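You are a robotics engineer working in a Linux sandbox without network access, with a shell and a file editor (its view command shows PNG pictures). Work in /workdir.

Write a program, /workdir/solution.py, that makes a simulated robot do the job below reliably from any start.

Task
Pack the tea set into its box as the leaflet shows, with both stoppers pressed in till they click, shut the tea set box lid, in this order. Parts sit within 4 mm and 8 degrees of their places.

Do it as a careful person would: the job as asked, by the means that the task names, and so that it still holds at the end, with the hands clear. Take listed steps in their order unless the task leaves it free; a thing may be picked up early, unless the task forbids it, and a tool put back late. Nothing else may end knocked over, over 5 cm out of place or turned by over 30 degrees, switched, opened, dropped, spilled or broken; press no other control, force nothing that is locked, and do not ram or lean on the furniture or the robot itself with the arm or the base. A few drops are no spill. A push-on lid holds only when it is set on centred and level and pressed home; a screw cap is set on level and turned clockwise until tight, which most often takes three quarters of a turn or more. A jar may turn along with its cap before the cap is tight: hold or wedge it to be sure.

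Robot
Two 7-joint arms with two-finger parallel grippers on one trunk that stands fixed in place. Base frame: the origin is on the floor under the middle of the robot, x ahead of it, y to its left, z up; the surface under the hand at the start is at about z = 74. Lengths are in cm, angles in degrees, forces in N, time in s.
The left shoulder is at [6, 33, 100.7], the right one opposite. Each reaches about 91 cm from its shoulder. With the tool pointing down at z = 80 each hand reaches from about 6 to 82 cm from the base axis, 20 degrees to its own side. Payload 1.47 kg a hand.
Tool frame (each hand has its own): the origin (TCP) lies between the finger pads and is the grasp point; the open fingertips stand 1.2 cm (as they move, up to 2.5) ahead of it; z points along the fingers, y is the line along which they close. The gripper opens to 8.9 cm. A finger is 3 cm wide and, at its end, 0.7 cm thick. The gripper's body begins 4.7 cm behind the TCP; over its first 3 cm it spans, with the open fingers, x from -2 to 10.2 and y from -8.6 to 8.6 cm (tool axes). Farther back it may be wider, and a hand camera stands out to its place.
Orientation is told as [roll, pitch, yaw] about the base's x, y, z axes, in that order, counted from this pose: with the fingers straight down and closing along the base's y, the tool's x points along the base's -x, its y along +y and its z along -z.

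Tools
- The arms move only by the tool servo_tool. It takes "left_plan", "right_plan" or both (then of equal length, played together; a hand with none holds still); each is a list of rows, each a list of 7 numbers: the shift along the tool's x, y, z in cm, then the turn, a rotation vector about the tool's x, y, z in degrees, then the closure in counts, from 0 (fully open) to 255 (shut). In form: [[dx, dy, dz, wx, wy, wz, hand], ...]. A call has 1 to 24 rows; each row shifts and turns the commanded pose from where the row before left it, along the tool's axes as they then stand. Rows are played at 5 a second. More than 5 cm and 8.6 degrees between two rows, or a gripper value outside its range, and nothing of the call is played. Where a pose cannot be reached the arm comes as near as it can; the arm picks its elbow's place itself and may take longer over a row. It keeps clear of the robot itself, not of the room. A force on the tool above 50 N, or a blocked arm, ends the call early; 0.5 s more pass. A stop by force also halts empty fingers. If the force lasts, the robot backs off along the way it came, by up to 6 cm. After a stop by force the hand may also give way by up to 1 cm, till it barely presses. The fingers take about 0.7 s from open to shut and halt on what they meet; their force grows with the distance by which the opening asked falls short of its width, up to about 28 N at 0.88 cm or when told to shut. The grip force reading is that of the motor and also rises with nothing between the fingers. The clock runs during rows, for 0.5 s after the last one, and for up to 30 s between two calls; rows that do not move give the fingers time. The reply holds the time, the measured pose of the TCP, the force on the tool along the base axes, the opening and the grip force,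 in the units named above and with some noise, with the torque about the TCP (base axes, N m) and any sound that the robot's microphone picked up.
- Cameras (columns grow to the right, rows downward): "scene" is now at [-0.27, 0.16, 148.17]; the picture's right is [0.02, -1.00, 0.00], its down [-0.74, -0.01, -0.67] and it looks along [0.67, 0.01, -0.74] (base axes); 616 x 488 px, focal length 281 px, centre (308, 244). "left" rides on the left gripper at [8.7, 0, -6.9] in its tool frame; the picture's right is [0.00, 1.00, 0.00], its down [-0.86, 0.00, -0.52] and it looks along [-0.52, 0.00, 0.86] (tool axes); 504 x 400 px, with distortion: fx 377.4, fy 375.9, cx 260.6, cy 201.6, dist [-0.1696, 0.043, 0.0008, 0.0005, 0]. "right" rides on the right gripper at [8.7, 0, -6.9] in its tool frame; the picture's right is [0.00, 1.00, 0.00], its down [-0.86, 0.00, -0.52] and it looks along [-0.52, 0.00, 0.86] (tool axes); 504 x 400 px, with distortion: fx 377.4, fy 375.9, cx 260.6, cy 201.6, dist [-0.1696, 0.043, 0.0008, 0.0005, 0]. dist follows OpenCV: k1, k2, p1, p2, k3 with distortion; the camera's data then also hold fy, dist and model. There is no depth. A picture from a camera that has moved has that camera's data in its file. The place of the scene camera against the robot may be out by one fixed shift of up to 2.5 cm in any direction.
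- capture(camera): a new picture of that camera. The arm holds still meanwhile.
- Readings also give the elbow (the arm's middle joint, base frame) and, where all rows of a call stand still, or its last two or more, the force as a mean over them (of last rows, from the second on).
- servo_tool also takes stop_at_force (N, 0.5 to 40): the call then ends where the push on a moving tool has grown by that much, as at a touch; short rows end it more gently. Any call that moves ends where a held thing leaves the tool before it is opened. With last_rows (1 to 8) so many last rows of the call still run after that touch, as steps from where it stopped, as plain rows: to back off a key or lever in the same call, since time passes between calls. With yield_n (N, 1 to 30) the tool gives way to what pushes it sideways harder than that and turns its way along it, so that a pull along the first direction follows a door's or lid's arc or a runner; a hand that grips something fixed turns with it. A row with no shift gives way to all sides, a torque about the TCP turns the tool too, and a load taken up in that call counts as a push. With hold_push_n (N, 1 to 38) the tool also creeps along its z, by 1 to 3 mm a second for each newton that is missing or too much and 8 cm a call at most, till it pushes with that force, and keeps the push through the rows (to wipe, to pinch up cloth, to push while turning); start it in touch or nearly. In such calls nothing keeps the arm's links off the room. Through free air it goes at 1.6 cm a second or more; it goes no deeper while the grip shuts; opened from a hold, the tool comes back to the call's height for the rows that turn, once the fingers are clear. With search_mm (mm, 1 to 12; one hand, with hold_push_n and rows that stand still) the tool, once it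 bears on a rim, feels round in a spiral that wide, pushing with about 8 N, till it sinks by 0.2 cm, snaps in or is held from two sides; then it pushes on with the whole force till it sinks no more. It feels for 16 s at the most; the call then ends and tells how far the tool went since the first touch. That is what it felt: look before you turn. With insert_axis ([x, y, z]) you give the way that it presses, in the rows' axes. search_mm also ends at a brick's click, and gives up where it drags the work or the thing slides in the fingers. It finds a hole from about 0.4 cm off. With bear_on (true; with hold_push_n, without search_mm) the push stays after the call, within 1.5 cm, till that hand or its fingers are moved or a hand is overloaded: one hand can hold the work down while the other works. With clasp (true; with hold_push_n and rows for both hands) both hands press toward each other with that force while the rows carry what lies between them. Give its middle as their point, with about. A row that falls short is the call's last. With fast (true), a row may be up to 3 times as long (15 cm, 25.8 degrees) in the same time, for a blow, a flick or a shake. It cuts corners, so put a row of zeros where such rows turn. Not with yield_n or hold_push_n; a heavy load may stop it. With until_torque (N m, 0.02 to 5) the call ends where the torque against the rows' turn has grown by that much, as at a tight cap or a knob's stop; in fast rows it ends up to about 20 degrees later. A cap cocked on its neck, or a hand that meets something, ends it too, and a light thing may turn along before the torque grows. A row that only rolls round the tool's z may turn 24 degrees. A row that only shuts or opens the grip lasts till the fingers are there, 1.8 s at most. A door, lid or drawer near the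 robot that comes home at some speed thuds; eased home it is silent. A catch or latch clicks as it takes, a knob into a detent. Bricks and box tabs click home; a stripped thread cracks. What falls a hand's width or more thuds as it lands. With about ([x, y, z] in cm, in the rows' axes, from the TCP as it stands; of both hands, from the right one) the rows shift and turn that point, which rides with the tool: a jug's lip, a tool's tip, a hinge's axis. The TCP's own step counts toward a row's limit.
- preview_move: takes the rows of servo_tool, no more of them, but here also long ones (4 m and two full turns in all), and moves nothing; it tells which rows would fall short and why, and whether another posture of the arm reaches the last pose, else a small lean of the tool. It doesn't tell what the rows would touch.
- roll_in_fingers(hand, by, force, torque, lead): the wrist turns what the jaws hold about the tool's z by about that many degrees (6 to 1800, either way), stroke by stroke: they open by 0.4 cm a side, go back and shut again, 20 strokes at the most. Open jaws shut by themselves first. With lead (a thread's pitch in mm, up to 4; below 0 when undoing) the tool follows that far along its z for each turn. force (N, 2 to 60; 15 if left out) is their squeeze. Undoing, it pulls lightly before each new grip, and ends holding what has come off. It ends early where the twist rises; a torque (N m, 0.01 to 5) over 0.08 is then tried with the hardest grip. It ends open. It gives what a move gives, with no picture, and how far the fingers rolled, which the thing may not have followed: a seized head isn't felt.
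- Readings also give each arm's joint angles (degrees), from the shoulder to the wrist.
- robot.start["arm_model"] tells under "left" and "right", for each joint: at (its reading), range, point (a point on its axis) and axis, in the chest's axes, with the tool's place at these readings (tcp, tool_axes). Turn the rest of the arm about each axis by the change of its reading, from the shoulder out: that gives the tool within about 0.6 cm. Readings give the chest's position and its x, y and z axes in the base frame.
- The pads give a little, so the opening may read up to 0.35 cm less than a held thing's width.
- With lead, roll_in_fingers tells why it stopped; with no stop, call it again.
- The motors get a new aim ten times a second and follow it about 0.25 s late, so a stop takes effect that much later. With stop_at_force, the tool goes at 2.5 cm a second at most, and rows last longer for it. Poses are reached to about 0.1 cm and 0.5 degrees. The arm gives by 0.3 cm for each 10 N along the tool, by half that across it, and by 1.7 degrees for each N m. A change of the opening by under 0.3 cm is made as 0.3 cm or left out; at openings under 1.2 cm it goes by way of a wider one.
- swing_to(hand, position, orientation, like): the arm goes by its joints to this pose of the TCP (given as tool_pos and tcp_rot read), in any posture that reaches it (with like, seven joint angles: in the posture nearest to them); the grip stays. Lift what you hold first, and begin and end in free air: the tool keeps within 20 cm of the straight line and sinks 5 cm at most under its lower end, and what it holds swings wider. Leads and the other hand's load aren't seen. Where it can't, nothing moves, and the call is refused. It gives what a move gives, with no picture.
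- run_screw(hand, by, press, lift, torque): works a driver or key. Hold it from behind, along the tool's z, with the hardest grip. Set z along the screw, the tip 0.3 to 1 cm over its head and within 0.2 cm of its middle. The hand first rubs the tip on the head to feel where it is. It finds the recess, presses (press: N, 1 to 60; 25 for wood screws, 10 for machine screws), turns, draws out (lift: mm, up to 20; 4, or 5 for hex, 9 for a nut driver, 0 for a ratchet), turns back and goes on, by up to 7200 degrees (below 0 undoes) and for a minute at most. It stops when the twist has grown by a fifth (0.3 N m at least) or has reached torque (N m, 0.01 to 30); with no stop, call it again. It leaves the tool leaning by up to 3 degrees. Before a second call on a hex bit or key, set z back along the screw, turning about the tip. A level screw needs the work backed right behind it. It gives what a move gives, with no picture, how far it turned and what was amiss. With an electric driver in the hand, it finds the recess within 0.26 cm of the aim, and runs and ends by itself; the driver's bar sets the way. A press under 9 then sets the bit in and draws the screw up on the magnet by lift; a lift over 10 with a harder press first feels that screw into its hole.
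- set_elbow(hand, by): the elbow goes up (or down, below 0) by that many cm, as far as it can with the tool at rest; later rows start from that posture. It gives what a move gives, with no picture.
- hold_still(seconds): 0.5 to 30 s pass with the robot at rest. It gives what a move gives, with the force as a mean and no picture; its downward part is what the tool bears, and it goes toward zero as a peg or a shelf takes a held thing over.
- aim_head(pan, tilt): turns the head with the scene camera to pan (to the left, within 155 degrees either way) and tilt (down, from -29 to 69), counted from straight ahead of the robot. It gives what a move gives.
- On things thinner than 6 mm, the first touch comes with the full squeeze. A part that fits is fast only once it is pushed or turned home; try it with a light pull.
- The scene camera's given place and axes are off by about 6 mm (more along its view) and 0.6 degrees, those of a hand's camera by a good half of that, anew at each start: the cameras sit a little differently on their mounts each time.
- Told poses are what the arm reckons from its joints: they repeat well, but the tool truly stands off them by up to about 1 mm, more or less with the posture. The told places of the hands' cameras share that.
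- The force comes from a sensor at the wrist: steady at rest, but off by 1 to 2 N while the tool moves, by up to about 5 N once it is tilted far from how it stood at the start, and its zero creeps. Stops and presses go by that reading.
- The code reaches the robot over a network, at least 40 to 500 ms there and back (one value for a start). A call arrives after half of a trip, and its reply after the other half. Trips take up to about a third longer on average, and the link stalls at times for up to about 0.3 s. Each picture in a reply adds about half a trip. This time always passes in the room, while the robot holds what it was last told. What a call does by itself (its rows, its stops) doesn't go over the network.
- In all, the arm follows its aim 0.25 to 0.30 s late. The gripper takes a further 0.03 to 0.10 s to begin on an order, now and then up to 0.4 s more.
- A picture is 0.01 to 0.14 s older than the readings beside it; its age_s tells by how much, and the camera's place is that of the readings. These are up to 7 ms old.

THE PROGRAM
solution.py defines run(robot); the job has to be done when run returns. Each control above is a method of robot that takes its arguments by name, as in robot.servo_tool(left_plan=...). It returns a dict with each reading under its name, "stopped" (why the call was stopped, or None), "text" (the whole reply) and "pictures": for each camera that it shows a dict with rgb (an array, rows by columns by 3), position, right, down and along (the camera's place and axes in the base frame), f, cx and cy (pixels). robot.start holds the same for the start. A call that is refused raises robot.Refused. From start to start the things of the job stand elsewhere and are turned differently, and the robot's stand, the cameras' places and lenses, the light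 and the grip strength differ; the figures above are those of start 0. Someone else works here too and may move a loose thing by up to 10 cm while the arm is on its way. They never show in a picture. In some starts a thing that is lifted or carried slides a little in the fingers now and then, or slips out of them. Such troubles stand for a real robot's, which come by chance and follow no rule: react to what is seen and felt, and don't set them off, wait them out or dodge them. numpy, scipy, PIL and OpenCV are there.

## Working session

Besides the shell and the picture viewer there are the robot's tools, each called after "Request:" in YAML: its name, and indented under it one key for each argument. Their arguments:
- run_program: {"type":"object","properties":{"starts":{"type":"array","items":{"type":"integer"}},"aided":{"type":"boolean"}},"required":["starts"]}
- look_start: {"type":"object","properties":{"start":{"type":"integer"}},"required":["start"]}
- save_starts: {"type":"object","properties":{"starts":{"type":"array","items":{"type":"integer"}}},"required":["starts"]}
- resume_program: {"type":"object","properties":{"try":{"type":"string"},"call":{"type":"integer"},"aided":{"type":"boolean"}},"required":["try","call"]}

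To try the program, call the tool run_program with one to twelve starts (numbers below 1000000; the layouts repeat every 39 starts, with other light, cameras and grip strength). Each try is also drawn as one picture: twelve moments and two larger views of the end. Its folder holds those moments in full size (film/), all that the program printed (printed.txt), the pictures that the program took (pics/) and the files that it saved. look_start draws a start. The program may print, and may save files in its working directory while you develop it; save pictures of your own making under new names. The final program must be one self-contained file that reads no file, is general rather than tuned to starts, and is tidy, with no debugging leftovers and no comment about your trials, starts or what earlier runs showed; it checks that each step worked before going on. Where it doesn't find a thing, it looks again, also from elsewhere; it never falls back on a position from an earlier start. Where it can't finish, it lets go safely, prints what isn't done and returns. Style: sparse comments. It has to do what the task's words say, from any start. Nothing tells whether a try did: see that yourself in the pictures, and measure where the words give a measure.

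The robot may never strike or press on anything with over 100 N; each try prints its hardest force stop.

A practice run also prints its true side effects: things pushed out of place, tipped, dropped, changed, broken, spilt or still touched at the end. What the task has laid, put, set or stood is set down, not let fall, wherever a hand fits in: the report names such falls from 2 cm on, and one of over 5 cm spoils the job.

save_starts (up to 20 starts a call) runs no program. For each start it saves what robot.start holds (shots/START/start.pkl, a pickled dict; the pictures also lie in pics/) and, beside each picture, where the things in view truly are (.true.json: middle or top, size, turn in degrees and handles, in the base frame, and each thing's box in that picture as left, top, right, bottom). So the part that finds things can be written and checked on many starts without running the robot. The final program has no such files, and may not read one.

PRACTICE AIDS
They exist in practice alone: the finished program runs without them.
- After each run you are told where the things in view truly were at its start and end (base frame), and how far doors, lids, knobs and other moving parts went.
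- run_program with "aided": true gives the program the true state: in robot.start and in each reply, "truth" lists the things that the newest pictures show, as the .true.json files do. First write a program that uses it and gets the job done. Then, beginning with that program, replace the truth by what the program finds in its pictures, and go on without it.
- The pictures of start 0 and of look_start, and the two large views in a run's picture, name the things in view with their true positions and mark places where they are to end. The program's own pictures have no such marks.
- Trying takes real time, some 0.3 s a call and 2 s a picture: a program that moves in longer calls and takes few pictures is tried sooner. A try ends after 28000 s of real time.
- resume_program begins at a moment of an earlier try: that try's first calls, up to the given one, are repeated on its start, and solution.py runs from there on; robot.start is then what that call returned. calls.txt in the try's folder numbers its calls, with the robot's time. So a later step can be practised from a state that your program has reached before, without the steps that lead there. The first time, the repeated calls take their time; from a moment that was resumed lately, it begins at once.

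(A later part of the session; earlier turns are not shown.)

```bash
cd /workdir/dev; python3 sumrun.py 058; ./py fin.py 058; sh tr.sh 058_start192 170 192 200; cat v1.py
```

```text
177(21) 388 calls: 135 sit pot True [0.32, -0.04, 0.0] y3 t0 | 207 sit pot lid True [0.19, 0.24, -0.02] y0 t0 | 263 sit tea pet True [-0.04, 0.25, 0.39] y-2 t10
179(23) 449 calls: 147 rim black caddy | 159! pitcher is not where it was seen | 423 sit cup True [0.25, 0.25, 0.03] y0 t0
192(36) 384 calls: 171 sit strainer True [0.1, 0.3, 0.05] y0 t0 | 177! pot lid is not where it was seen | 183! pot lid is not where it was seen | 191! pot lid is not where it was seen | 198! pot lid is not where it was seen | 206! pot lid is not where it was seen | 212! pot lid is not where it was seen | 218! pot lid is not where it was seen | 271 sit tea pet True [-0.1, 0.08, 0.3] y-1 t7 | 370! pot lid is not where it was seen | 378! pot lid is not where it was seen | 384! pot lid is not where it was seen
194(38) 519 calls: 63 LEFT TOOL | 63! Setback: lifting the black caddy was stopped: stopped in row 5 (lef | 63 LEFT TOOL | 353! Setback: no black caddy was found
195(0) 418 calls: 124 sit pot True [0.3, 0.14, 0.05] y1 t0
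196(1) 398 calls: 133 sit pot True [0.41, -0.07, 0.01] y-3 t0 | 195! pot lid is not where it was seen | 294 sit cup True [-0.05, 0.36, 0.09] y0 t1 | 358 sit cup True [0.1, 0.3, -0.02] y0 t0
197(2) 361 calls: 113 sit pot True [0.26, 0.15, 0.02] y0 t0
198(3) 424 calls: 71 LEFT TOOL | 71! Setback: lifting the black caddy was stopped: stopped in row 5 (lef | 71 LEFT TOOL | 153! white stopper is not where it was seen | 293 sit tea pet True [0.03, 0.03, 0.28] y0 t7
199(4) 398 calls: 
200(5) 405 calls: 62! black caddy is not where it was seen | 172 LEFT TOOL | 172! right hand did not arrive: stopped (right hand): the h | 172 LEFT TOOL
058_start177 82 unseen ['white stopper'] worst 0.28 tea pet@81 [-0.04  0.16  0.13] y-1 t7
058_start179 88 unseen [] worst 0.36 cup@85 [0.25 0.25 0.03] y0 t0
058_start192 88 unseen ['white stopper', 'pot lid'] worst 0.31 strainer@87 [ 0.1   0.3  -0.02] y0 t0
058_start194 150 unseen ['black caddy', 'pitcher', 'pot', 'white stopper', 'black stopper', 'strainer', 'pot lid', 'lid rest', 'scoop', 'tea pet', 'cup', 'cup', 'cup', 'cup', 'cup', 'cup'] worst 0.05 
058_start195 79 unseen [] worst 0.38 pot@78 [0.33 0.16 0.02] y0 t0 | cup@77 [-0.1   0.37  0.03] y0 t3
058_start196 84 unseen ['white stopper', 'black stopper'] worst 0.26 
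058_start197 72 unseen [] worst 0.25 
058_start198 86 unseen [] worst 0.32 pot@85 [0.31 0.07 0.02] y-1 t0
058_start199 84 unseen [] worst 0.19 
058_start200 82 unseen [] worst 0.22 
170 289 r release>let_go>line 5 [65.87 7.63 86.65] [0.1 26.7 -150.1] F [-0.9 -0.9 -0.5] o 7.17 0.0 
171 PIC 40 right sits_well>look>look
 settle box agree 0.94 d [0.03 0.03 -0.01] rot [0. 0. -0.]
 measure strainer agree 1.00 d [0.08 0.23 0.06] rot [-1.31 -1.14 0.]
 ## sits_well ('strainer', True, ([0.08, 0.23, 0.06, -1.31, -1.14, 0.]), ('true', [0.1, 0.3, 0.05], 'yaw', 0, 'tilt', 0, 'box', [0.12, 0.07]))
172 292 r park>go>swing 0 [56.86 -30.13 95.75] [-0.2 8.3 -175.7] F [-0.9 -0.4 -0.4] o 7.17 0.1 
173 294 r park>go>swing 0 [28.01 -48.02 112.08] [0. 10.2 170.] F [-0.9 -0.2 -0.5] o 7.17 0.0 
174 295 l travel>go>grip 1 [28.01 47.99 112.02] [0.2 9.9 -170.] F [0.5 -0.5 -0.5] o 2.37 0.0 
175 298 l travel>go>swing 0 [83.29 36.15 84.08] [-0.2 47.8 125.1] F [0.3 -0.3 -0.8] o 2.37 0.1 
176 299 l travel>go>swing 0 [84.52 34.41 82.02] [-0.2 47.7 125.1] F [0.3 -0.5 -0.6] o 2.37 0.0 
177 PIC 41 left look_past_fingers>look>look
 judge []
 ## note missing pot lid | extra 
!! Setback: the pot lid is not where it was seen
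178 301 l travel>go>swing 0 [79.85 41.23 90.63] [0. 30.9 144.5] F [0.2 -0.5 -0.9] o 2.37 0.0 
179 303 l travel>go>grip 1 [79.88 41.27 90.68] [-0.1 30.9 144.4] F [0.3 -0.4 -0.3] o 8.85 0.2 
180 PIC 42 left <genexpr>>survey>look>look
 ## note missing | extra 
181 306 l travel>go>grip 1 [79.88 41.27 90.68] [-0.1 30.9 144.4] F [0.4 -0.5 -0.4] o 2.31 0.1 
182 307 l travel>go>swing 0 [84.57 34.38 82.12] [0.1 47.9 123.4] F [0.2 -0.9 -0.7] o 2.31 0.1 
183 PIC 43 left look_past_fingers>look>look
 judge []
 ## note missing pot lid | extra 
!! Setback: the pot lid is not where it was seen
184 309 l travel>go>swing 0 [83.34 36.22 84.09] [0.3 48. 123.6] F [-0.1 -0.3 -0.4] o 2.31 0.0 
185 311 l travel>go>swing 0 [73.21 39.71 90.66] [0.2 30.9 136.2] F [0.3 -0.9 -0.5] o 2.31 0.0 
186 312 l travel>go>grip 1 [73.23 39.72 90.67] [0.2 30.9 136.2] F [0.6 -0.8 -0.6] o 8.88 0.0 
187 PIC 44 left <genexpr>>survey>look>look
 ## note missing | extra 
188 315 l travel>go>grip 1 [73.23 39.73 90.66] [0.2 30.9 136.2] F [0.6 -0.8 -0.6] o 2.37 0.1 
189 317 l travel>go>swing 0 [83.88 35.77 83.21] [0. 49.3 126.2] F [0.5 -0.6 -0.7] o 2.37 0.0 
190 318 l travel>go>swing 0 [84.55 34.33 82.06] [-0.1 47.8 123.] F [0.3 -0.5 -0.7] o 2.37 0.1 
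191 PIC 45 left look_past_fingers>look>look
 judge []
 ## note missing pot lid | extra 
!! Setback: the pot lid is not where it was seen
192 320 l travel>go>swing 0 [83.95 35.27 83.02] [-0.1 47.8 123.] F [0.4 -0.4 -0.3] o 2.37 0.1 
from pics import *
import sys
P=pics(sys.argv[1]); k=float(sys.argv[2])
sheet([Canvas(P[int(i)],k).out(i) for i in sys.argv[3:]],3 if k<1.3 else 2)
```

```bash
cd /workdir/dev; cat pics.py; ./py v1.py 058_start192 1.5 41 42
```

```text
from load import *
import pickle,glob
def pics(run):
    P=pickle.load(open(glob.glob(f"/workdir/runs/{run}"+("" if "start" in run else "*")+f"/pics.pkl")[0],'rb'))
    for p in P: p['pic']['rgb']=cv2.imdecode(p['pic']['rgb'],1)
    return P
def mkview(p,eye=None):
    v=View(p['pic'],p['balance'] if p['balance'] is not None else (0,0))
    if p['side']!='scene':
        v.mount(p['eye'] if eye is None else eye); b=finger_balls(p['opening']); v.cover_balls(apply(p['tool'],b[:,:3]),b[:,3]+0.4)
    return v
class Canvas:
    def __init__(s,p,k=2): s.k=k; s.im=cv2.resize(p['pic']['rgb'][...,::-1],None,fx=k,fy=k,interpolation=cv2.INTER_CUBIC)
    def dots(s,px,c,r=1):
        for x in np.reshape(px,(-1,2)):
            if np.isfinite(x).all() and abs(x).max()<3000: cv2.circle(s.im,tuple((((x+0.5)*s.k-0.5)*16).round().astype(int).tolist()),int(r*16),c,-1,cv2.LINE_AA,4)
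    def out(s,t=''):
        im=np.ascontiguousarray(s.im[::-1,::-1]); cv2.putText(im,str(t),(5,20),0,0.6,(0,0,255),2); return im
def sheet(ims,cols,f='/workdir/dev/v.png'):
    ims=list(ims)
    while len(ims)%cols: ims.append(np.zeros_like(ims[0]))
    cv2.imwrite(f,np.vstack([np.hstack(ims[i:i+cols]) for i in range(0,len(ims),cols)]))
```

View /workdir/dev/v.png

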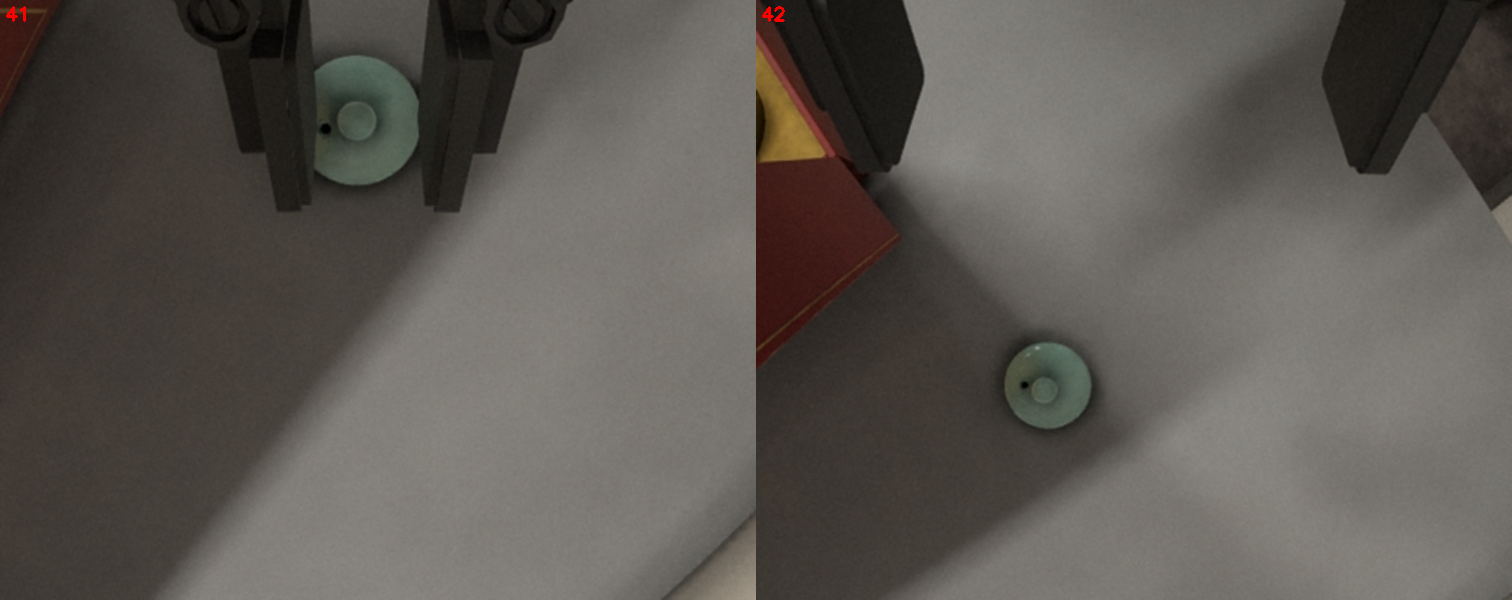

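```bash
cd /workdir/dev; grep -h "judge \[" ../runs/05[0-8]*/trace.txt | python3 -c "
import sys,ast,collections,numpy as np
D=collections.defaultdict(list)
for l in sys.stdin:
    try: o=ast.literal_eval(l.split('judge')[1].strip())
    except Exception: continue
    if o:
        b=max(o,key=lambda v:v[1]); D[b[0]].append(b[1:3])
for k,v in D.items():
    v=np.array(v); print(k,len(v),'score',np.percentile(v[:,0],[0,5,50]).round(2),'shown',np.percentile(v[:,1],[0,5,25,50]).round(2))
"; sh tr.sh 058_start194 55 110 210
```

```text
white caddy 66 score [0.72 0.79 0.91] shown [1. 1. 1. 1.]
black caddy 61 score [0.56 0.76 0.94] shown [1. 1. 1. 1.]
pitcher 80 score [0.7  0.75 0.83] shown [0.76 1.   1.   1.  ]
pot 70 score [0.77 0.81 0.87] shown [0.8 1.  1.  1. ]
white stopper 60 score [0.42 0.72 1.  ] shown [1. 1. 1. 1.]
black stopper 66 score [0.49 0.51 0.74] shown [1. 1. 1. 1.]
strainer 60 score [0.4  0.79 0.92] shown [0.84 1.   1.   1.  ]
pot lid 70 score [0.58 0.79 0.99] shown [0.55 0.55 0.9  1.  ]
lid rest 56 score [0.64 0.9  1.  ] shown [1. 1. 1. 1.]
scoop 70 score [0.5  0.72 0.97] shown [0.8  0.82 1.   1.  ]
tea pet 59 score [0.76 0.8  0.86] shown [1. 1. 1. 1.]
cup 348 score [0.42 0.83 0.98] shown [1. 1. 1. 1.]
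55 PIC 19 right sits_well>look>look
 settle box agree 0.82 d [0.01 0.02 0.01] rot [0. 0. -0.05]
 measure white caddy agree 0.97 d [-0.01 -0.02 0.07] rot [-0.4 0.61 0.]
 ## sits_well ('white caddy', True, ([-0.01, -0.02, 0.07, -0.4 , 0.61, -0.]), ('true', [0.04, -0.02, -0.01], 'yaw', 0, 'tilt', 0, 'box', [-0.01, 0.09]))
56 120 r park>go>swing 0 [27.94 -47.98 112.04] [-0.1 10.3 170.] F [0.3 0.4 -0.4] o 6.6 0.1 
57 122 l travel>go>grip 1 [28.03 47.96 111.95] [-0.2 10. -169.9] F [0.2 0.3 -0.4] o 6.68 0.1 
58 125 l travel>go>swing 0 [57.8 30.17 83.22] [0.1 11.9 -165.] F [-0.2 0.4 -0.3] o 6.68 0.0 
59 PIC 20 left look_past_fingers>look>look
 judge [('black caddy', 0.93, 1.0, [-0.05, -0.05])]
 ## reach_for ('black caddy', ([57.66, 29.95, 74.]), 0, 'left', ([57.77, 29.98, 79.16, 15. , 12.]), ([64.6 , 5.22, 79.97, -13.68, 12.]), (0.0), ('true', [0.04, -0.15, 0.0], 'yaw', 0, 'tilt', 0, 'box', [-0.01, 0
60 128 l take>align>line 3 [57.81 29.96 82.19] [0.1 11.9 -165.] F [0.3 0.2 0.2] o 6.68 0.1 
61 130 l pack>take>line 8 [57.83 30. 79.2] [0.1 11.9 -165.] F [0.1 0.3 0.1] o 6.68 0.0 
62 132 l pack>take>grip 1 [57.83 30. 79.22] [0.2 11.9 -165.] F [0.2 0.4 0.3] o 5.36 22.9 
63 134 l pack>take>line 5 [57.76 29.96 83.21] [0.1 11.9 -165.] F [0.1 0.2 0.2] o 4.49 0.1 STOP row 5 (left hand): the held thing left the tool; the commanded pose is now the 
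!! Setback: lifting the black caddy was stopped: STOP row 5 (left hand): the held thing left the tool; the commanded pose is now the measured one
64 136 l recover>seek>line 6 [57.78 29.98 88.26] [0.1 11.9 -165.] F [-0.1 0.5 0.1] o 4.49 0.0 
65 138 l travel>go>swing 0 [53.86 29.06 96.95] [-0.1 31. -167.7] F [-0.5 0.3 -0.2] o 4.49 0.1 
66 139 l travel>go>grip 1 [53.86 29.05 96.93] [-0.1 30.9 -167.7] F [-0.8 0.7 -0.3] o 8.88 0.0 
67 PIC 21 left close_up>look>look
68 142 l travel>go>swing 0 [53.42 26.16 86.57] [-0.1 31.1 -163.5] F [-0.2 0.4 -0.6] o 8.88 0.1 
69 PIC 22 left close_up>look>look
70 144 l travel>go>swing 0 [59.1 28.1 87.07] [0. 0.2 -157.5] F [0.9 0.4 0.2] o 8.88 0.1 
71 PIC 23 left close_up>look>look
72 147 l travel>go>swing 0 [57.27 29.46 87.11] [-0.2 -0.2 -93.6] F [0.4 0.2 0.1] o 8.88 0.0 
73 PIC 24 left close_up>look>look
 ## fit_fallen any_way_up black caddy True match 0.19 lean 90 dir 88 [57.61 26.59 76.77] from [57.13 27.27 74.] views 3
74 150 l travel>go>swing 0 [68.3 33.86 86.61] [-0.4 30.9 -117.6] F [0.2 -0.1 -0.1] o 8.88 0.1 
75 PIC 25 left close_up>look>look
76 153 l travel>go>swing 0 [71.09 39.02 87.1] [-0.2 0.2 -118.6] F [0.7 0.3 0.1] o 8.88 0.1 
77 PIC 26 left close_up>look>look
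78 156 l travel>go>swing 0 [68.64 38.78 87.1] [0. -0.1 -49.1] F [0.6 0.4 0.] o 8.88 0.1 
79 PIC 27 left close_up>look>look
 ## fit_fallen any_way_up black caddy True match 0.06 lean 90 dir 1 [69.88 36.59 76.77] from [70.03 37.17 74.] views 3
80 158 l travel>go>swing 0 [56. 36.09 86.65] [0.1 30.7 -46.9] F [2. 0.3 -0.1] o 8.88 0.2 
81 PIC 28 left close_up>look>look
82 161 l travel>go>swing 0 [51.68 40.05 87.14] [0. -0.1 -36.5] F [0.4 0.3 0.1] o 8.88 0.1 
83 PIC 29 left close_up>look>look
84 165 l travel>go>swing 0 [53.61 41.01 87.07] [0. -0.1 -98.7] F [0.5 0.3 0.5] o 8.88 0.1 
85 PIC 30 left close_up>look>look
 ## fit_fallen any_way_up black caddy True match 0.05 lean 90 dir -96 [53.28 39.01 76.77] from [53.32 38.83 74.] views 3
86 168 l travel>go>swing 0 [51.96 15.27 86.68] [0. 30.9 -113.2] F [0.4 0.2 -0.4] o 8.88 0.1 
87 PIC 31 left close_up>look>look
88 170 l travel>go>swing 0 [54.07 20.95 87.08] [-0.2 -0.1 -105.3] F [0.7 0.5 0.2] o 8.88 0.0 
89 PIC 32 left close_up>look>look
90 173 l travel>go>swing 0 [55.65 18.91 87.05] [-0.1 -0.1 -179.2] F [1. 0. 0.2] o 8.88 0.0 
91 PIC 33 left close_up>look>look
 ## fit_fallen any_way_up black caddy True match 0.03 lean 90 dir 29 [53.7 18.51 76.77] from [53.47 18.86 74.] views 3
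 ## seek ('black caddy', ([57.59, 29.91, 77.99]), [('small caddy', [57.5, 25.2, 76.7], 90)])
92 179 l travel>go>swing 0 [41.79 40.13 86.67] [0.2 59.9 117.2] F [-0.8 0.9 -1.] o 8.88 0.1 
93 PIC 34 left <genexpr>>survey>look>look
 ## note missing black caddy | extra 
94 183 l travel>go>swing 0 [69.45 41.89 89.16] [0. 45.1 117.3] F [-0.9 0.8 -0.5] o 8.88 0.1 
95 PIC 35 left <genexpr>>survey>look>look
 ## note missing black caddy | extra 
96 186 l travel>go>swing 0 [69.65 19.66 90.59] [0. 30.9 110.5] F [0. 0.7 0.2] o 8.88 0.1 
97 PIC 36 left <genexpr>>survey>look>look
 ## note missing black caddy | extra 
98 190 l travel>go>swing 0 [39.77 33.43 90.56] [0.2 31.1 62.5] F [0.6 0.2 0.] o 8.88 0.0 
99 PIC 37 left <genexpr>>survey>look>look
 ## note missing black caddy | extra 
100 193 l travel>go>swing 0 [52.66 40.75 90.58] [-0.1 31.1 94.5] F [0.1 0.7 0.2] o 8.88 0.0 
101 PIC 38 left <genexpr>>survey>look>look
 ## note missing black caddy | extra 
102 198 l park>go>swing 0 [28.03 47.94 111.97] [0.1 10. -169.9] F [-0.2 0.1 -0.4] o 8.88 0.1 
103 199 r travel>go>swing 0 [34.48 -32.48 98.6] [-0.1 30.8 -157.2] F [0.5 1. -1.3] o 6.6 0.1 
104 200 r travel>go>grip 1 [34.48 -32.5 98.59] [-0.2 30.9 -157.2] F [0.5 0.7 -1.1] o 8.88 0.0 
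105 PIC 39 right <genexpr>>survey>look>look
 ## note missing black caddy | extra 
106 203 r park>go>swing 0 [27.99 -48.07 111.99] [0. 10.1 170.] F [0.1 -0.2 -0.5] o 8.88 0.1 
107 206 l travel>go>swing 0 [74.48 24.74 89.13] [0.2 75. 94.7] F [-0.2 1.4 -0.7] o 8.88 0.0 
108 PIC 40 left <genexpr>>survey>look>look
 ## note missing black caddy | extra 
109 209 l travel>go>swing 0 [86.89 29.71 88.95] [0.9 75. 128.1] F [-1.8 1.9 -1.8] o 8.88 0.0 
110 PIC 41 left <genexpr>>survey>look>look
 ## note missing black caddy | extra 
```

```bash
cd /workdir/dev; ./py - <<'EOF'
from pics import *
P=pics('058_start194')
for i,p in enumerate(P):
    for t in p['truth']:
        if t['name']=='small caddy' and t.get('tilt',0)>5: print(i,t['centre'],t.get('tilt'),t['yaw'],end=' | ')
EOF
./py v1.py 058_start194 1.0 21 22 23 24 34 37; grep -n "fit_fallen" ../runs/058_start194/trace.txt | cut -c1-150
```

```text
21 [57.5, 25.2, 76.7] 90 178.0 | 22 [57.5, 25.2, 76.7] 90 178.0 | 23 [57.5, 25.2, 76.7] 90 178.0 | 24 [57.5, 25.2, 76.7] 90 178.0 | 25 [57.5, 25.2, 76.7] 90 178.0 | 26 [57.5, 25.2, 76.7] 90 178.0 | 27 [57.5, 25.2, 76.7] 90 178.0 | 28 [57.5, 25.2, 76.7] 90 178.0 | 29 [57.5, 25.2, 76.7] 90 178.0 | 30 [57.5, 25.2, 76.7] 90 178.0 | 31 [57.5, 25.2, 76.7] 90 178.0 | 32 [57.5, 25.2, 76.7] 90 178.0 | 33 [57.5, 25.2, 76.7] 90 178.0 | 34 [57.5, 25.2, 76.7] 90 178.0 | 35 [57.5, 25.2, 76.7] 90 178.0 | 36 [57.5, 25.2, 76.7] 90 178.0 | 37 [57.5, 25.2, 76.7] 90 178.0 | 38 [57.5, 25.2, 76.7] 90 178.0 | 39 [57.5, 25.2, 76.7] 90 178.0 | 40 [57.5, 25.2, 76.7] 90 178.0 | 41 [57.5, 25.2, 76.7] 90 178.0 | 42 [57.5, 25.2, 76.7] 90 178.0 | 43 [57.5, 25.2, 76.7] 90 178.0 | 44 [57.5, 25.2, 76.7] 90 178.0 | 45 [57.5, 25.2, 76.7] 90 178.0 | 46 [57.5, 25.2, 76.7] 90 178.0 | 47 [57.5, 25.2, 76.7] 90 178.0 | 48 [57.5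, 25.2, 76.7] 90 178.0 | 49 [57.5, 25.2, 76.7] 90 178.0 | 50 [57.5, 25.2, 76.7] 90 178.0 | 51 [57.5, 25.2, 76.7] 90 178.0 | 52 [57.5, 25.2, 76.7] 90 178.0 | 53 [57.5, 25.2, 76.7] 90 178.0 | 54 [57.5, 25.2, 76.7] 90 178.0 | 55 [57.5, 25.2, 76.7] 90 178.0 | 56 [57.5, 25.2, 76.7] 90 178.0 | 57 [57.5, 25.2, 76.7] 90 178.0 | 58 [57.5, 25.2, 76.7] 90 178.0 | 59 [57.5, 25.2, 76.7] 90 178.0 | 60 [57.5, 25.2, 76.7] 90 178.0 | 61 [57.5, 25.2, 76.7] 90 178.0 | 62 [57.5, 25.2, 76.7] 90 178.0 | 63 [57.5, 25.2, 76.7] 90 178.0 | 64 [57.5, 25.2, 76.7] 90 178.0 | 65 [57.5, 25.2, 76.7] 90 178.0 | 66 [57.5, 25.2, 76.7] 90 178.0 | 67 [57.5, 25.2, 76.7] 90 178.0 | 68 [57.5, 25.2, 76.7] 90 178.0 | 69 [57.5, 25.2, 76.7] 90 178.0 | 70 [57.5, 25.2, 76.7] 90 178.0 | 71 [57.5, 25.2, 76.7] 90 178.0 | 72 [57.5, 25.2, 76.7] 90 178.0 | 73 [57.5, 25.2, 76.7] 90 178.0 | 74 [46.3, 32.1, 76.6] 90 -28.0 | 75 [46.3, 32.1, 76.6] 90 -28.0 | 76 [46.3, 32.1, 76.6] 90 -28.0 | 77 [46.3, 32.1, 76.6] 90 -28.0 | 78 [46.3, 32.1, 76.6] 90 -28.0 | 79 [46.3, 32.1, 76.6] 90 -28.0 | 80 [46.3, 32.1, 76.6] 90 -28.0 | 81 [46.3, 32.1, 76.6] 90 -28.0 | 82 [46.3, 32.1, 76.6] 90 -28.0 | 83 [46.3, 32.1, 76.6] 90 -28.0 | 84 [46.3, 32.1, 76.6] 90 -28.0 | 85 [46.3, 32.1, 76.6] 90 -28.0 | 86 [46.3, 32.1, 76.6] 90 -28.0 | 87 [46.3, 32.1, 76.6] 90 -28.0 | 88 [46.3, 32.1, 76.6] 90 -28.0 | 89 [46.3, 32.1, 76.6] 90 -28.0 | 90 [46.3, 32.1, 76.6] 90 -28.0 | 91 [46.3, 32.1, 76.6] 90 -28.0 | 92 [46.3, 32.1, 76.6] 90 -28.0 | 93 [46.3, 32.1, 76.6] 90 -28.0 | 94 [46.3, 32.1, 76.6] 90 -28.0 | 95 [46.3, 32.1, 76.6] 90 -28.0 | 96 [46.3, 32.1, 76.6] 90 -28.0 | 97 [46.3, 32.1, 76.6] 90 -28.0 | 98 [46.3, 32.1, 76.6] 90 -28.0 | 99 [46.3, 32.1, 76.6] 90 -28.0 | 100 [46.3, 32.1, 76.6] 90 -28.0 | 101 [46.3, 32.1, 76.6] 90 -28.0 | 102 [46.3, 32.1, 76.6] 90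 -28.0 | 103 [46.3, 32.1, 76.6] 90 -28.0 | 104 [46.3, 32.1, 76.6] 90 -28.0 | 105 [46.3, 32.1, 76.6] 90 -28.0 | 106 [46.3, 32.1, 76.6] 90 -28.0 | 107 [46.3, 32.1, 76.6] 90 -28.0 | 108 [46.3, 32.1, 76.6] 90 -28.0 | 109 [46.3, 32.1, 76.6] 90 -28.0 | 110 [46.3, 32.1, 76.6] 90 -28.0 | 111 [46.3, 32.1, 76.6] 90 -28.0 | 112 [46.3, 32.1, 76.6] 90 -28.0 | 113 [46.3, 32.1, 76.6] 90 -28.0 | 114 [46.3, 32.1, 76.6] 90 -28.0 | 115 [46.3, 32.1, 76.6] 90 -28.0 | 116 [46.3, 32.1, 76.6] 90 -28.0 | 117 [46.3, 32.1, 76.6] 90 -28.0 | 118 [46.3, 32.1, 76.6] 90 -28.0 | 119 [46.3, 32.1, 76.6] 90 -28.0 | 120 [46.3, 32.1, 76.6] 90 -28.0 | 121 [46.3, 32.1, 76.6] 90 -28.0 | 122 [46.3, 32.1, 76.6] 90 -28.0 | 123 [46.3, 32.1, 76.6] 90 -28.0 | 124 [46.3, 32.1, 76.6] 90 -28.0 | 125 [46.3, 32.1, 76.6] 90 -28.0 | 126 [46.3, 32.1, 76.6] 90 -28.0 | 127 [46.3, 32.1, 76.6] 90 -28.0 | 128 [46.3, 32.1, 76.6] 90 -28.0 | 129 [46.3, 32.1, 76.6] 90 -28.0 | 130 [46.3, 32.1, 76.6] 90 -28.0 | 131 [46.3, 32.1, 76.6] 90 -28.0 | 132 [46.3, 32.1, 76.6] 90 -28.0 | 133 [46.3, 32.1, 76.6] 90 -28.0 | 134 [46.3, 32.1, 76.6] 90 -28.0 | 135 [46.3, 32.1, 76.6] 90 -28.0 | 136 [46.3, 32.1, 76.6] 90 -28.0 | 137 [46.3, 32.1, 76.6] 90 -28.0 | 138 [46.3, 32.1, 76.6] 90 -28.0 | 139 [46.3, 32.1, 76.6] 90 -28.0 | 140 [46.3, 32.1, 76.6] 90 -28.0 | 141 [46.3, 32.1, 76.6] 90 -28.0 | 142 [46.3, 32.1, 76.6] 90 -28.0 | 143 [46.3, 32.1, 76.6] 90 -28.0 | 144 [46.3, 32.1, 76.6] 90 -28.0 | 145 [46.3, 32.1, 76.6] 90 -28.0 | 146 [46.3, 32.1, 76.6] 90 -28.0 | 147 [46.3, 32.1, 76.6] 90 -28.0 | 148 [46.3, 32.1, 76.6] 90 -28.0 | 149 [46.3, 32.1, 76.6] 90 -28.0 | 114:  ## fit_fallen any_way_up black caddy True match 0.19 lean 90 dir 88 [57.61 26.59 76.77] from [57.13 27.27 74.  ] views 3
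121:  ## fit_fallen any_way_up black caddy True match 0.06 lean 90 dir 1 [69.88 36.59 76.77] from [70.03 37.17 74.  ] views 3
128:  ## fit_fallen any_way_up black caddy True match 0.05 lean 90 dir -96 [53.28 39.01 76.77] from [53.32 38.83 74.  ] views 3
135:  ## fit_fallen any_way_up black caddy True match 0.03 lean 90 dir 29 [53.7  18.51 76.77] from [53.47 18.86 74.  ] views 3
396:  ## fit_fallen any_way_up black caddy True match 0.01 lean 90 dir 63 [ 63.35 -34.21  76.77] from [ 63.19 -34.29  74.  ] views 3
403:  ## fit_fallen any_way_up black caddy True match 0.04 lean 90 dir -89 [ 52.96 -37.79  76.77] from [ 53.49 -37.85  74.  ] views 3
410:  ## fit_fallen any_way_up black caddy True match 0.02 lean 90 dir 10 [ 56.95 -38.44  76.77] from [ 57.46 -38.07  74.  ] views 3
417:  ## fit_fallen any_way_up black caddy True match 0.03 lean 90 dir -94 [ 46.59 -41.7   76.77] from [ 45.8  -41.91  74.  ] views 3
669:  ## fit_fallen any_way_up black caddy True match 0.02 lean 90 dir 57 [64.81 10.78 76.77] from [64.89 10.77 74.  ] views 3
679:  ## fit_fallen any_way_up black caddy False match 0.10 lean 125 dir -61 [67.68 10.9  82.26] from [66.7   8.99 77.27] views 3
```

View /workdir/dev/v.png

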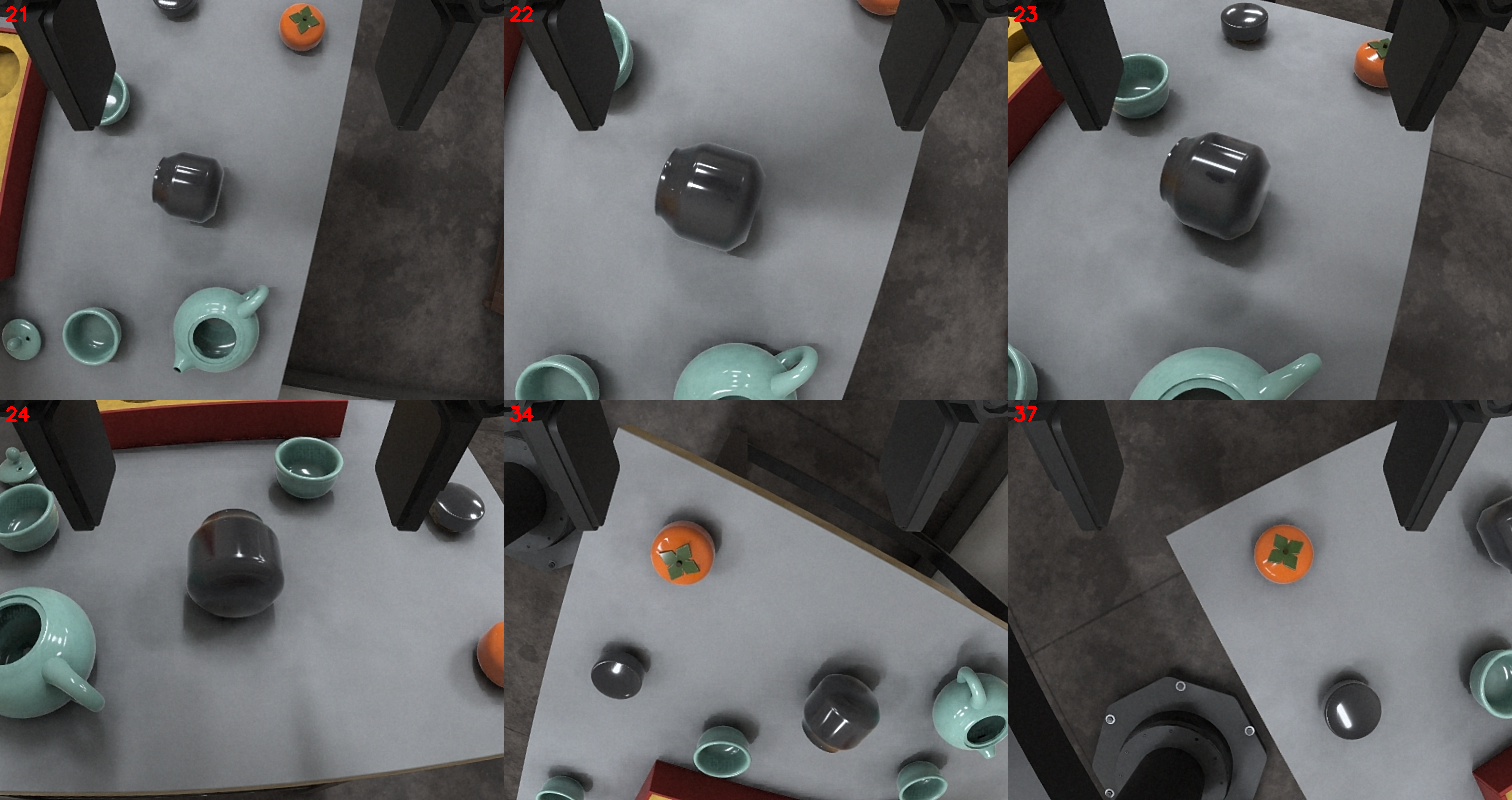

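```bash
cd /workdir; sed -n 1,242p src/c_vision.py; sed -n 284,373p src/c_vision.py
```

```text
# ---------------------------------------------------------------- seeing

class View:
    """One picture with its camera. tone holds two tints and the log of the brightness."""

    def __init__(self, picture, balance=(0, 0)):
        self.told = frame(picture['position'])
        self.told[:3, :3] = Rotation.from_matrix(
            np.transpose([picture['right'], picture['down'], picture['along']])).as_matrix()
        self.pose = self.told
        self.focal = np.array([picture['f'], picture.get('fy', picture['f'])])
        self.centre = np.array([picture['cx'], picture['cy']]) - 0.5
        self.dist = np.array(picture.get('dist', np.zeros(5)), float)
        rgb = cv2.GaussianBlur(picture['rgb'].astype(np.float32), (0, 0), 0.8) + 10
        red, green, blue = np.log(rgb).transpose(2, 0, 1)
        self.tone = np.dstack([green - red - balance[0], green - blue - balance[1],
                               np.log(rgb.mean(2))]).astype(np.float32)
        self.size = np.array(red.shape[::-1])
        self.covered = np.zeros(red.shape, np.float32)
        self.solids = []

    def mount(self, eye):
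        self.pose = self.told @ frame(eye[:3], eye[3:6])

    def but(self, **changes):
        other = copy.copy(self)
        other.__dict__.update(changes)
        return other

    @property
    def position(self):
        return self.pose[:3, 3]

    def depth(self, points):
        return (points - self.position) @ self.pose[:3, 2]

    def scale(self, points):
        return self.focal[0] / np.maximum(self.depth(points), 1)

    def project(self, points):
        local = (points - self.position) @ self.pose[:3, :3]
        xy = local[..., :2] / np.maximum(local[..., 2:], 0.5)
        r2 = np.minimum((xy**2).sum(-1, keepdims=True), 2)
        k1, k2, p1, p2, k3 = self.dist
        skew = 2 * xy.prod(-1, keepdims=True) * [p1, p2] + (r2 + 2 * xy**2) * [p2, p1]
        return (xy * (1 + r2 * (k1 + r2 * (k2 + r2 * k3))) + skew) * self.focal + self.centre

    def point_at(self, pixels, z):
        xy = (np.reshape(pixels, (-1, 1, 2)) - self.centre) / self.focal
        xy = cv2.undistortPoints(xy, np.eye(3), self.dist)[:, 0]
        rays = np.c_[xy, np.ones(len(xy))] @ self.pose[:3, :3].T
        return self.position + rays * (z - self.position[2]) / np.minimum(rays[:, 2:], -0.05)

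    def sample(self, pixels, image=None, outside=np.nan):
        image = self.tone if image is None else image
        flat = np.ascontiguousarray(pixels, np.float32).reshape(-1, 2)
        rows = np.resize(flat, (len(flat) // 256 + 1, 256, 2)).astype(np.float32)
        values = cv2.remap(image, rows, None, cv2.INTER_LINEAR, borderValue=(outside,) * 4)
        return values.reshape((-1,) + image.shape[2:])[:len(flat)].reshape(pixels.shape[:-1] + image.shape[2:])

    def cover_balls(self, centres, radii):
        near = self.depth(centres) > radii + 0.5
        for pixel, r in zip(self.project(centres[near]), radii[near] * self.scale(centres[near])):
            cv2.circle(self.covered, tuple(pixel.astype(int).tolist()), int(r), 1, -1)

    def paint(self, points, image, value=1, grow=0):
        if self.depth(points).min() > 1:
            hull = cv2.convexHull(self.project(points).round().astype(np.int32))
            cv2.fillConvexPoly(image, hull, value)
            if grow:
                cv2.polylines(image, [hull], True, value, 2 * grow)

    def shows(self, points):
        return (self.sample(self.project(points), self.covered, 1) < 0.5) & in_sight(self.position, points, self.solids)


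def in_sight(eye, points, solids):
    clear = np.ones(points.shape[:-1], bool)
    for planes in solids:
        start = points @ planes[:, :3].T - planes[:, 3]
        end = eye @ planes[:, :3].T - planes[:, 3]
        share = start / (start - end + 1e-9)
        enter = np.where(start > 0, np.where(end > 0, 2, share), 0).max(-1)
        leave = np.where(end > 0, share, 1).min(-1)
        clear &= enter >= leave
    return clear


def step_size(difference):
    return norm(difference * [2.5, 2.0, 1.0])


def silhouette(view, kind, pose, n=56):
    """Edge samples of the part's outline as this view sees it, in the part's frame."""
    cloud = kind.cloud if lean_of(pose) < 12 else kind.body
    pixels = view.project(apply(pose, cloud))
    hull = cv2.convexHull(pixels.astype(np.float32), clockwise=True, returnPoints=False)[:, 0]
    hull = np.r_[hull, hull[0]]
    run = np.r_[0, np.cumsum(norm(np.diff(pixels[hull], axis=0)))]
    at = (np.arange(n) + 0.5) * run[-1] / n
    i = np.searchsorted(run, at) - 1
    a, b = cloud[hull[i]], cloud[hull[i + 1]]
    points = a + (b - a) * ((at - run[i]) / (run[i + 1] - run[i]))[:, None]
    real = norm(points[:, :2]) < np.interp(points[:, 2], kind.z, kind.r) + 0.05 if kind.round else (
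        np.hypot(points[:, 1], points[:, 2] - 1.5) > 1.4)
    return np.stack([points, (b - a) / norm(b - a)[:, None]], 1)[real]


def on_screen(view, edges, pose):
    """Pixels and outward normals of edge samples, for one pose or a stack of them."""
    pixels = view.project(apply(pose, edges[:, 0]))
    along = view.project(apply(pose, edges[:, 0] + 0.01 * edges[:, 1])) - pixels
    return pixels, along[..., ::-1] * [-1, 1] / (norm(along)[..., None] + 1e-9)


def contrast(view, pixels, normals, reach):
    return np.nan_to_num(step_size(view.sample(pixels - reach * normals) - view.sample(pixels + reach * normals)))


def find_edges(view, edges, pose, span, brighter_outside=False):
    """For each sample, where within span cm of it the picture has a step."""
    points = apply(pose, edges[:, 0])
    pixels, normals = on_screen(view, edges, pose)
    reach = max(2.0, span * float(np.median(view.scale(points))))
    offsets = np.arange(-np.ceil(2 * reach) - 3, np.ceil(2 * reach) + 4) / 2
    lines = view.sample(pixels[:, None] + normals[:, None] * offsets[:, None])
    change = lines[:, 4:] - lines[:, :-4]
    strength = np.nan_to_num(change[..., 2] if brighter_outside else step_size(change))
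    offsets = offsets[2:-2]
    peak = (strength[:, 1:-1] >= strength[:, 2:]) & (strength[:, 1:-1] > strength[:, :-2])
    merit = peak * np.minimum(strength[:, 1:-1], 0.3) * np.exp(-0.7 * (offsets[1:-1] / reach)**2)
    best, rows = merit.argmax(1) + 1, np.arange(len(edges))
    before, top, after = (strength[rows, best + k] for k in (-1, 0, 1))
    offset = offsets[best] + 0.25 * (before - after) / np.minimum(before - 2 * top + after, -1e-6)
    shown = view.shows(points)
    found = shown & (merit.max(1) > 0) & (top > 0.04)
    return edges[found, 0], (pixels + normals * offset[:, None])[found], normals[found], shown.sum()


def misfit(view, pose, found):
    points, pixels, normals, _ = found
    return ((view.project(apply(pose, points)) - pixels) * normals).sum(1)


def adjust(residuals, x, spread, softness):
    """Robust least squares; spread tells how far each unknown is expected to be from zero."""
    free = np.flatnonzero(spread)
    for _ in range(3):
        r = residuals(x)
        J = np.transpose([(residuals(x + 0.01 * np.eye(len(x))[i]) - r) / 0.01 for i in free])
        weighted = J.T / (1 + (r / softness)**2) / softness**2 / 4
        prior = np.asarray(spread, float)[free]**-2
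        x = x.copy()
        x[free] -= np.linalg.solve(weighted @ J + np.diag(prior), weighted @ r + prior * x[free])
    return x


def fit(views, edges_at, pose, spread, spans, brighter_outside=False, axes=None):
    """Move a pose onto the pictures' edges. Gives the pose and the share of edges that agree.

    spread holds three shifts and three turns, in the frame of the given axes or that of the pose.
    """
    basis = pose if axes is None else axes
    offset = inverse(basis) @ pose

    def shift(x):
        return basis @ frame(x[:3], x[3:]) @ offset

    def residuals(x):
        return np.concatenate([misfit(view, shift(x), edges) for view, edges in zip(views, found)])

    x = np.zeros(6)
    for span in spans:
        found = [find_edges(view, edges_at(view, shift(x)), shift(x), span, brighter_outside) for view in views]
        if sum(len(edges[0]) for edges in found) < 8:
            return pose, 0.0
        scale = float(views[-1].scale(shift(x)[:3, 3]))
        x = adjust(residuals, x, spread, max(0.5, 0.25 * span * scale))
    agreeing = (np.abs(residuals(x)) < max(0.9, 0.07 * scale)).sum()
    return shift(x), float(agreeing / max(sum(edges[3] for edges in found), 16))


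def marks_of(view, kind, pose):
    """Edge samples that show how the part is turned, without those that this view hides."""
    eye, edges = apply(inverse(pose), view.position), [kind.marks]
    if kind is PITCHER:
        toward = eye - kind.marks[:, 0]
        return kind.marks[(np.cross(kind.marks[:, 1], UP) * toward).sum(1) < 0.12 * norm(toward)]
    if not kind.tubes:
        return kind.marks
    for tube, side in itertools.product(kind.tubes, (1, -1)):
        out = np.cross(np.gradient(tube[:, :3], axis=0), eye - tube[:, :3])
        edges.append(outline(tube[:, :3] + side * tube[:, 3:] * out / norm(out)[:, None], closed=False))
    edges = np.concatenate(edges)
    rays = edges[:, None, 0] + np.linspace(0, 8, 17)[:, None] * (eye - edges[:, None, 0]) / norm(eye)
    return edges[(norm(rays[..., :2]) > np.interp(rays[..., 2], kind.z, kind.r, 0, 0)).all(1)]


def fit_part(views, kind, pose, spread, spans, marks=False, axes=None):
    def edges_at(view, T):
        return np.r_[silhouette(view, kind, T), kind.inner, marks_of(view, kind, T) if marks else NO_EDGES]
    return fit(views, edges_at, pose, spread, spans, axes=axes)


def crispness(view, pixels, normals, reach, full=0.1):
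    """From 0 to 1, how much more the picture changes across each edge sample than along it."""
    across, along = (contrast(view, pixels, d, reach) for d in (normals, normals[..., ::-1] * [-1, 1]))
    return np.clip((across - along) / full, 0, 1)


def turn_of(view, kind, pose):
    """The pose turned so that the part's marks lie on edges, and how much weight that sighting has."""
    turns, reach = np.arange(0, kind.period, 2.0), max(1.2, 0.08 * float(view.scale(pose[:3, 3])))

    def match(turned):
        marks = marks_of(view, kind, turned)
        pixels, normals = on_screen(view, marks, turned)
        shown = view.shows(apply(turned, marks[:, 0]))
        if kind is POT_LID:
            around = np.sort(view.sample(pixels + 1.5 * reach * normals)[:, 2])
            return np.nan_to_num(around[1] - view.sample(pixels.mean(0))[2]) * shown.all()
        return (crispness(view, pixels, normals, reach, 0.2) - 0.15) @ shown / 30

    score = ndimage.gaussian_filter1d([match(pose @ frame(turn=a)) for a in turns], 1, mode='wrap')
    best = score.argmax()
    rival = score[np.abs(wrap(turns - turns[best], kind.period)) > 20].max()
    pose = fit_part([view], kind, pose @ frame(turn=turns[best]), (0.1, 0.1, 0.05, 1, 1, 3), (0.15, 0.1), True)[0]
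    weight = float((score[best] - rival) * view.scale(pose[:3, 3]))
    # A lip that points toward the camera stands against the pitcher's own body.
    blurred = kind is PITCHER and abs(bearing(-apply(inverse(pose), view.position))) < 65
    return pose, min(weight, 2.5) if blurred else weight


def coloured(tone, colour, table):
    """Which samples have this colour, given the brightness of the table around them."""
    measures = bearing(tone) % 360, norm(tone[..., :2]), tone[..., 2] - table
    return np.any([np.all([(low <= value) & (value < high) for value, (low, high) in zip(measures, ranges)], 0)
                   for ranges in COLOURS[colour]], 0)



def blobs(view, floor=TABLE):
    """(kind, pose) for each patch of colour that could be a part standing at this height."""
    scale, found = float(view.scale(view.point_at(view.centre, floor)[0])), []
    for colour, mask, depth in patches(view, dict.fromkeys(kind.patch[0] for kind in KINDS), scale):
        peaks = np.argwhere((depth == ndimage.maximum_filter(depth, int(2 * scale))) & (depth > 0.5 * scale)
                            & (depth < 6 * scale))
        labels, taken = ndimage.label(mask)[0], []
        for row, column in sorted(peaks.tolist(), key=lambda p: -depth[p[0], p[1]]):
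            point, turn = view.point_at([column, row], floor + 1.8)[0], 0.0
            if colour == 'bamboo':
                patch = view.point_at(np.argwhere(labels == labels[row, column])[::5, ::-1], floor + 1)
                if len(patch) < 5 or norm(np.ptp(patch, axis=0)) > 18:
                    continue
                point, turn = patch.mean(0), bearing(np.linalg.eigh(np.cov(patch[:, :2].T))[1][:, 1])
            if view.shows(point[None])[0] and all(norm(point - other) > 2.0 for other in taken):
                taken.append(point)
                found += [(kind, frame([*view.point_at(view.project(point), floor + kind.patch[1])[0, :2], floor], turn))
                          for kind in KINDS if kind.patch[0] == colour]
    return found


def placings(views, kind, turns, cells):
    """For each turn, the pose with its middle at that cell where its outline best rings the kind's colour."""
    middle, scores = cells.mean(0), np.zeros((len(turns), len(cells)))
    poses = [frame(middle) @ turn @ frame(-UP * kind.height / 2) for turn in turns]
    for view in views:
        scale = float(view.scale(middle))
        (_, mask, _), = patches(view, [kind.colour], scale)
        mask = cv2.GaussianBlur(mask.astype(np.float32), (0, 0), 0.15 * scale)
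        for score, pose in zip(scores, poses):
            pixels, normals = on_screen(view, silhouette(view, kind, pose, 28), pose)
            pixels = view.project(cells)[:, None] + (pixels - view.project(middle)) * view.scale(cells)[:, None, None] / scale
            inside, outside = (view.sample(pixels + side * scale * normals, mask, 0) for side in (-0.35, 0.35))
            score += (inside - outside + np.minimum(contrast(view, pixels, normals, 0.35 * scale), 0.5)).mean(1)
    return [frame(cells[score.argmax()] - middle) @ pose for score, pose in zip(scores, poses)]


def any_way_up(views, kind, starts, spread, spans):
    """The poses to which a fallen part settles from these starts, and how well each fits the views."""
    def facing(view, pose):
        toward = view.position - apply(pose, UP * kind.height)
        return max(toward @ pose[:3, 2] / norm(toward), 0)

    def edges_at(view, pose):
        return np.r_[silhouette(view, kind, pose), kind.inner[::2] if facing(view, pose) > 0.6 else NO_EDGES]

    def sign(view, pose):
        edges, scale = silhouette(view, kind, pose), float(view.scale(pose[:3, 3]))
        pixels, normals = on_screen(view, edges[view.shows(apply(pose, edges[:, 0]))], pose)
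        if len(pixels) < 12:
            return 0.0
        table = np.percentile(np.nan_to_num(view.sample(pixels + 1.2 * scale * normals)[:, 2], nan=4.0), 65)
        top = view.sample(view.project(apply(pose, circle(*kind.heart[:2], 16))))
        heart = coloured(top, kind.heart[2], table).mean()
        inside = coloured(view.sample(pixels - 0.4 * scale * normals), kind.colour, table).mean()
        sharp = crispness(view, pixels, normals, max(1.5, 0.08 * scale)).mean()
        return sharp * inside**0.2 * (1 + facing(view, pose) * (heart - 0.5) / 2)

    for start in starts:
        axes = frame(apply(start, UP * kind.height / 2))
        pose, agree = fit(views, edges_at, start, spread, spans, axes=axes)
        yield pose, agree * np.mean([sign(view, pose) for view in views]) * (1.15 - lean_of(pose) / 500)


def leanings(kind, leans):
    """Turns that lay the part over by each of these angles, in all directions."""
    return [frame(turn=turn) @ frame(turn=(0, lean, 0))
            for lean in leans for turn in range(0, 360, 360 if kind.round and lean in (0, 180) else 30)]


def search(view, edges, pose, reach, width, turns=(0,), brighter_outside=False):
    """The pose on a grid around the given one whose edges lie on the strongest steps."""
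    shifts = np.arange(-reach, reach + 1e-6, 1.2 * width)
    poses = pose @ np.array([frame((x, y, 0), a) for x, y, a in grid(shifts, shifts, turns)])
    pixels, normals = on_screen(view, edges[view.shows(apply(pose, edges[:, 0]))], poses)
    normals = normals * max(2.0, width * float(view.scale(pose[:3, 3])))
    change = view.sample(pixels + normals) - view.sample(pixels - normals)
    score = np.clip(np.nan_to_num(change[..., 2] if brighter_outside else step_size(change)), -0.1, 0.3)
    return poses[score.sum(1).argmax()]


@dataclass
class Sighting:
    kind: Kind
    pose: np.ndarray
    score: float
    shown: float
```

```bash
cd /workdir/dev; cat fa.py
```

```text
# refit all logged examinations of fallen parts: fa.py RUNS..  (v.png shows the first view of each)
from pics import *
import re,sys,time
K={k.name:k for k in KINDS}
def cases(pat):
  for f in sorted(glob.glob('/workdir/runs/%s*/trace.txt'%pat)):
    L=open(f).read().splitlines();last=None;P=None
    for l in L:
        if m:=re.match(r'\d+ PIC (\d+)',l): last=int(m[1])
        if m:=re.search(r'any_way_up ([a-z ]+) (True|False) match (\S+) lean (\S+)',l):
            P=P or pics(f.split('/')[-2]);n=int(re.search(r'views (\d)',l)[1]) if 'views' in l else 3
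            ps=P[last-n+1:last+1];w=World();w.box=ps[-1]['box'];w.angle=ps[-1]['angle'];w.front,w.left,w.leaflet=10,90,frame((200,0,74),-90)
            w.parts=[Part(K[k],T,seat=s is not None and SEATS[s] or None) for k,T,s in ps[-1]['parts']]
            views=[mkview(p) for p in ps]
            for v in views: v.solids=w.solids()
            if q:=re.search(r'from \[([^]]*)\]',l): point=np.array(q[1].split(),float)
            else:
                M=[np.eye(3)-np.outer(v.told[:3,2],v.told[:3,2]) for v in views];point=np.linalg.solve(sum(M),sum(a@v.told[:3,3] for a,v in zip(M,views)));point[2]=74 if m[2]=='True' else 74+FOAM
            yield f.split('/')[-2],last,K[m[1]],m[2]=='True',float(m[3]),float(m[4]),ps,w,views,point
if __name__=='__main__':
  ims=[]
  for pat in sys.argv[2:]:
    for run,last,kind,level,old,lean,ps,w,views,point in cases(pat):
        if sys.argv[1]=='box' and level or sys.argv[1]=='table' and not level: continue
        w.on_table=lambda p:level;t0=time.time();T,m=w.fit_fallen(views,kind,point);c=apply(T,UP*kind.height/2)
        tr=[t for p in ps for t in p['truth'] if t['name'].endswith(kind.name.split()[-1]) and norm(np.array(t['centre'])-point)<7]
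        t=min(tr,key=lambda t:norm(np.array(t['centre'])-c),default=None)
        print(len(ims),run,last,kind.name,'old %.2f/%d new %.2f/%d'%(old,lean,m,lean_of(T)),'z %.1f'%c[2],t and 'true lean %d off %s'%(t['tilt'],(c-t['centre']).round(1)),'%.1fs'%(time.time()-t0))
        row=[]
        for p,v in zip(ps,views):
            cv=Canvas(p,1);cv.dots(v.project(apply(T,np.r_[silhouette(v,kind,T),kind.inner][:,0])),(0,0,255),1);x,y=np.clip(v.project(point+2*UP),100,[404,300]).astype(int)
            cv.im=cv.im[y-100:y+100,x-100:x+100];row.append(cv.out(len(ims) if not row else ''))
        ims.append(np.hstack((row*3)[:3]))
  sheet(ims,3)
```

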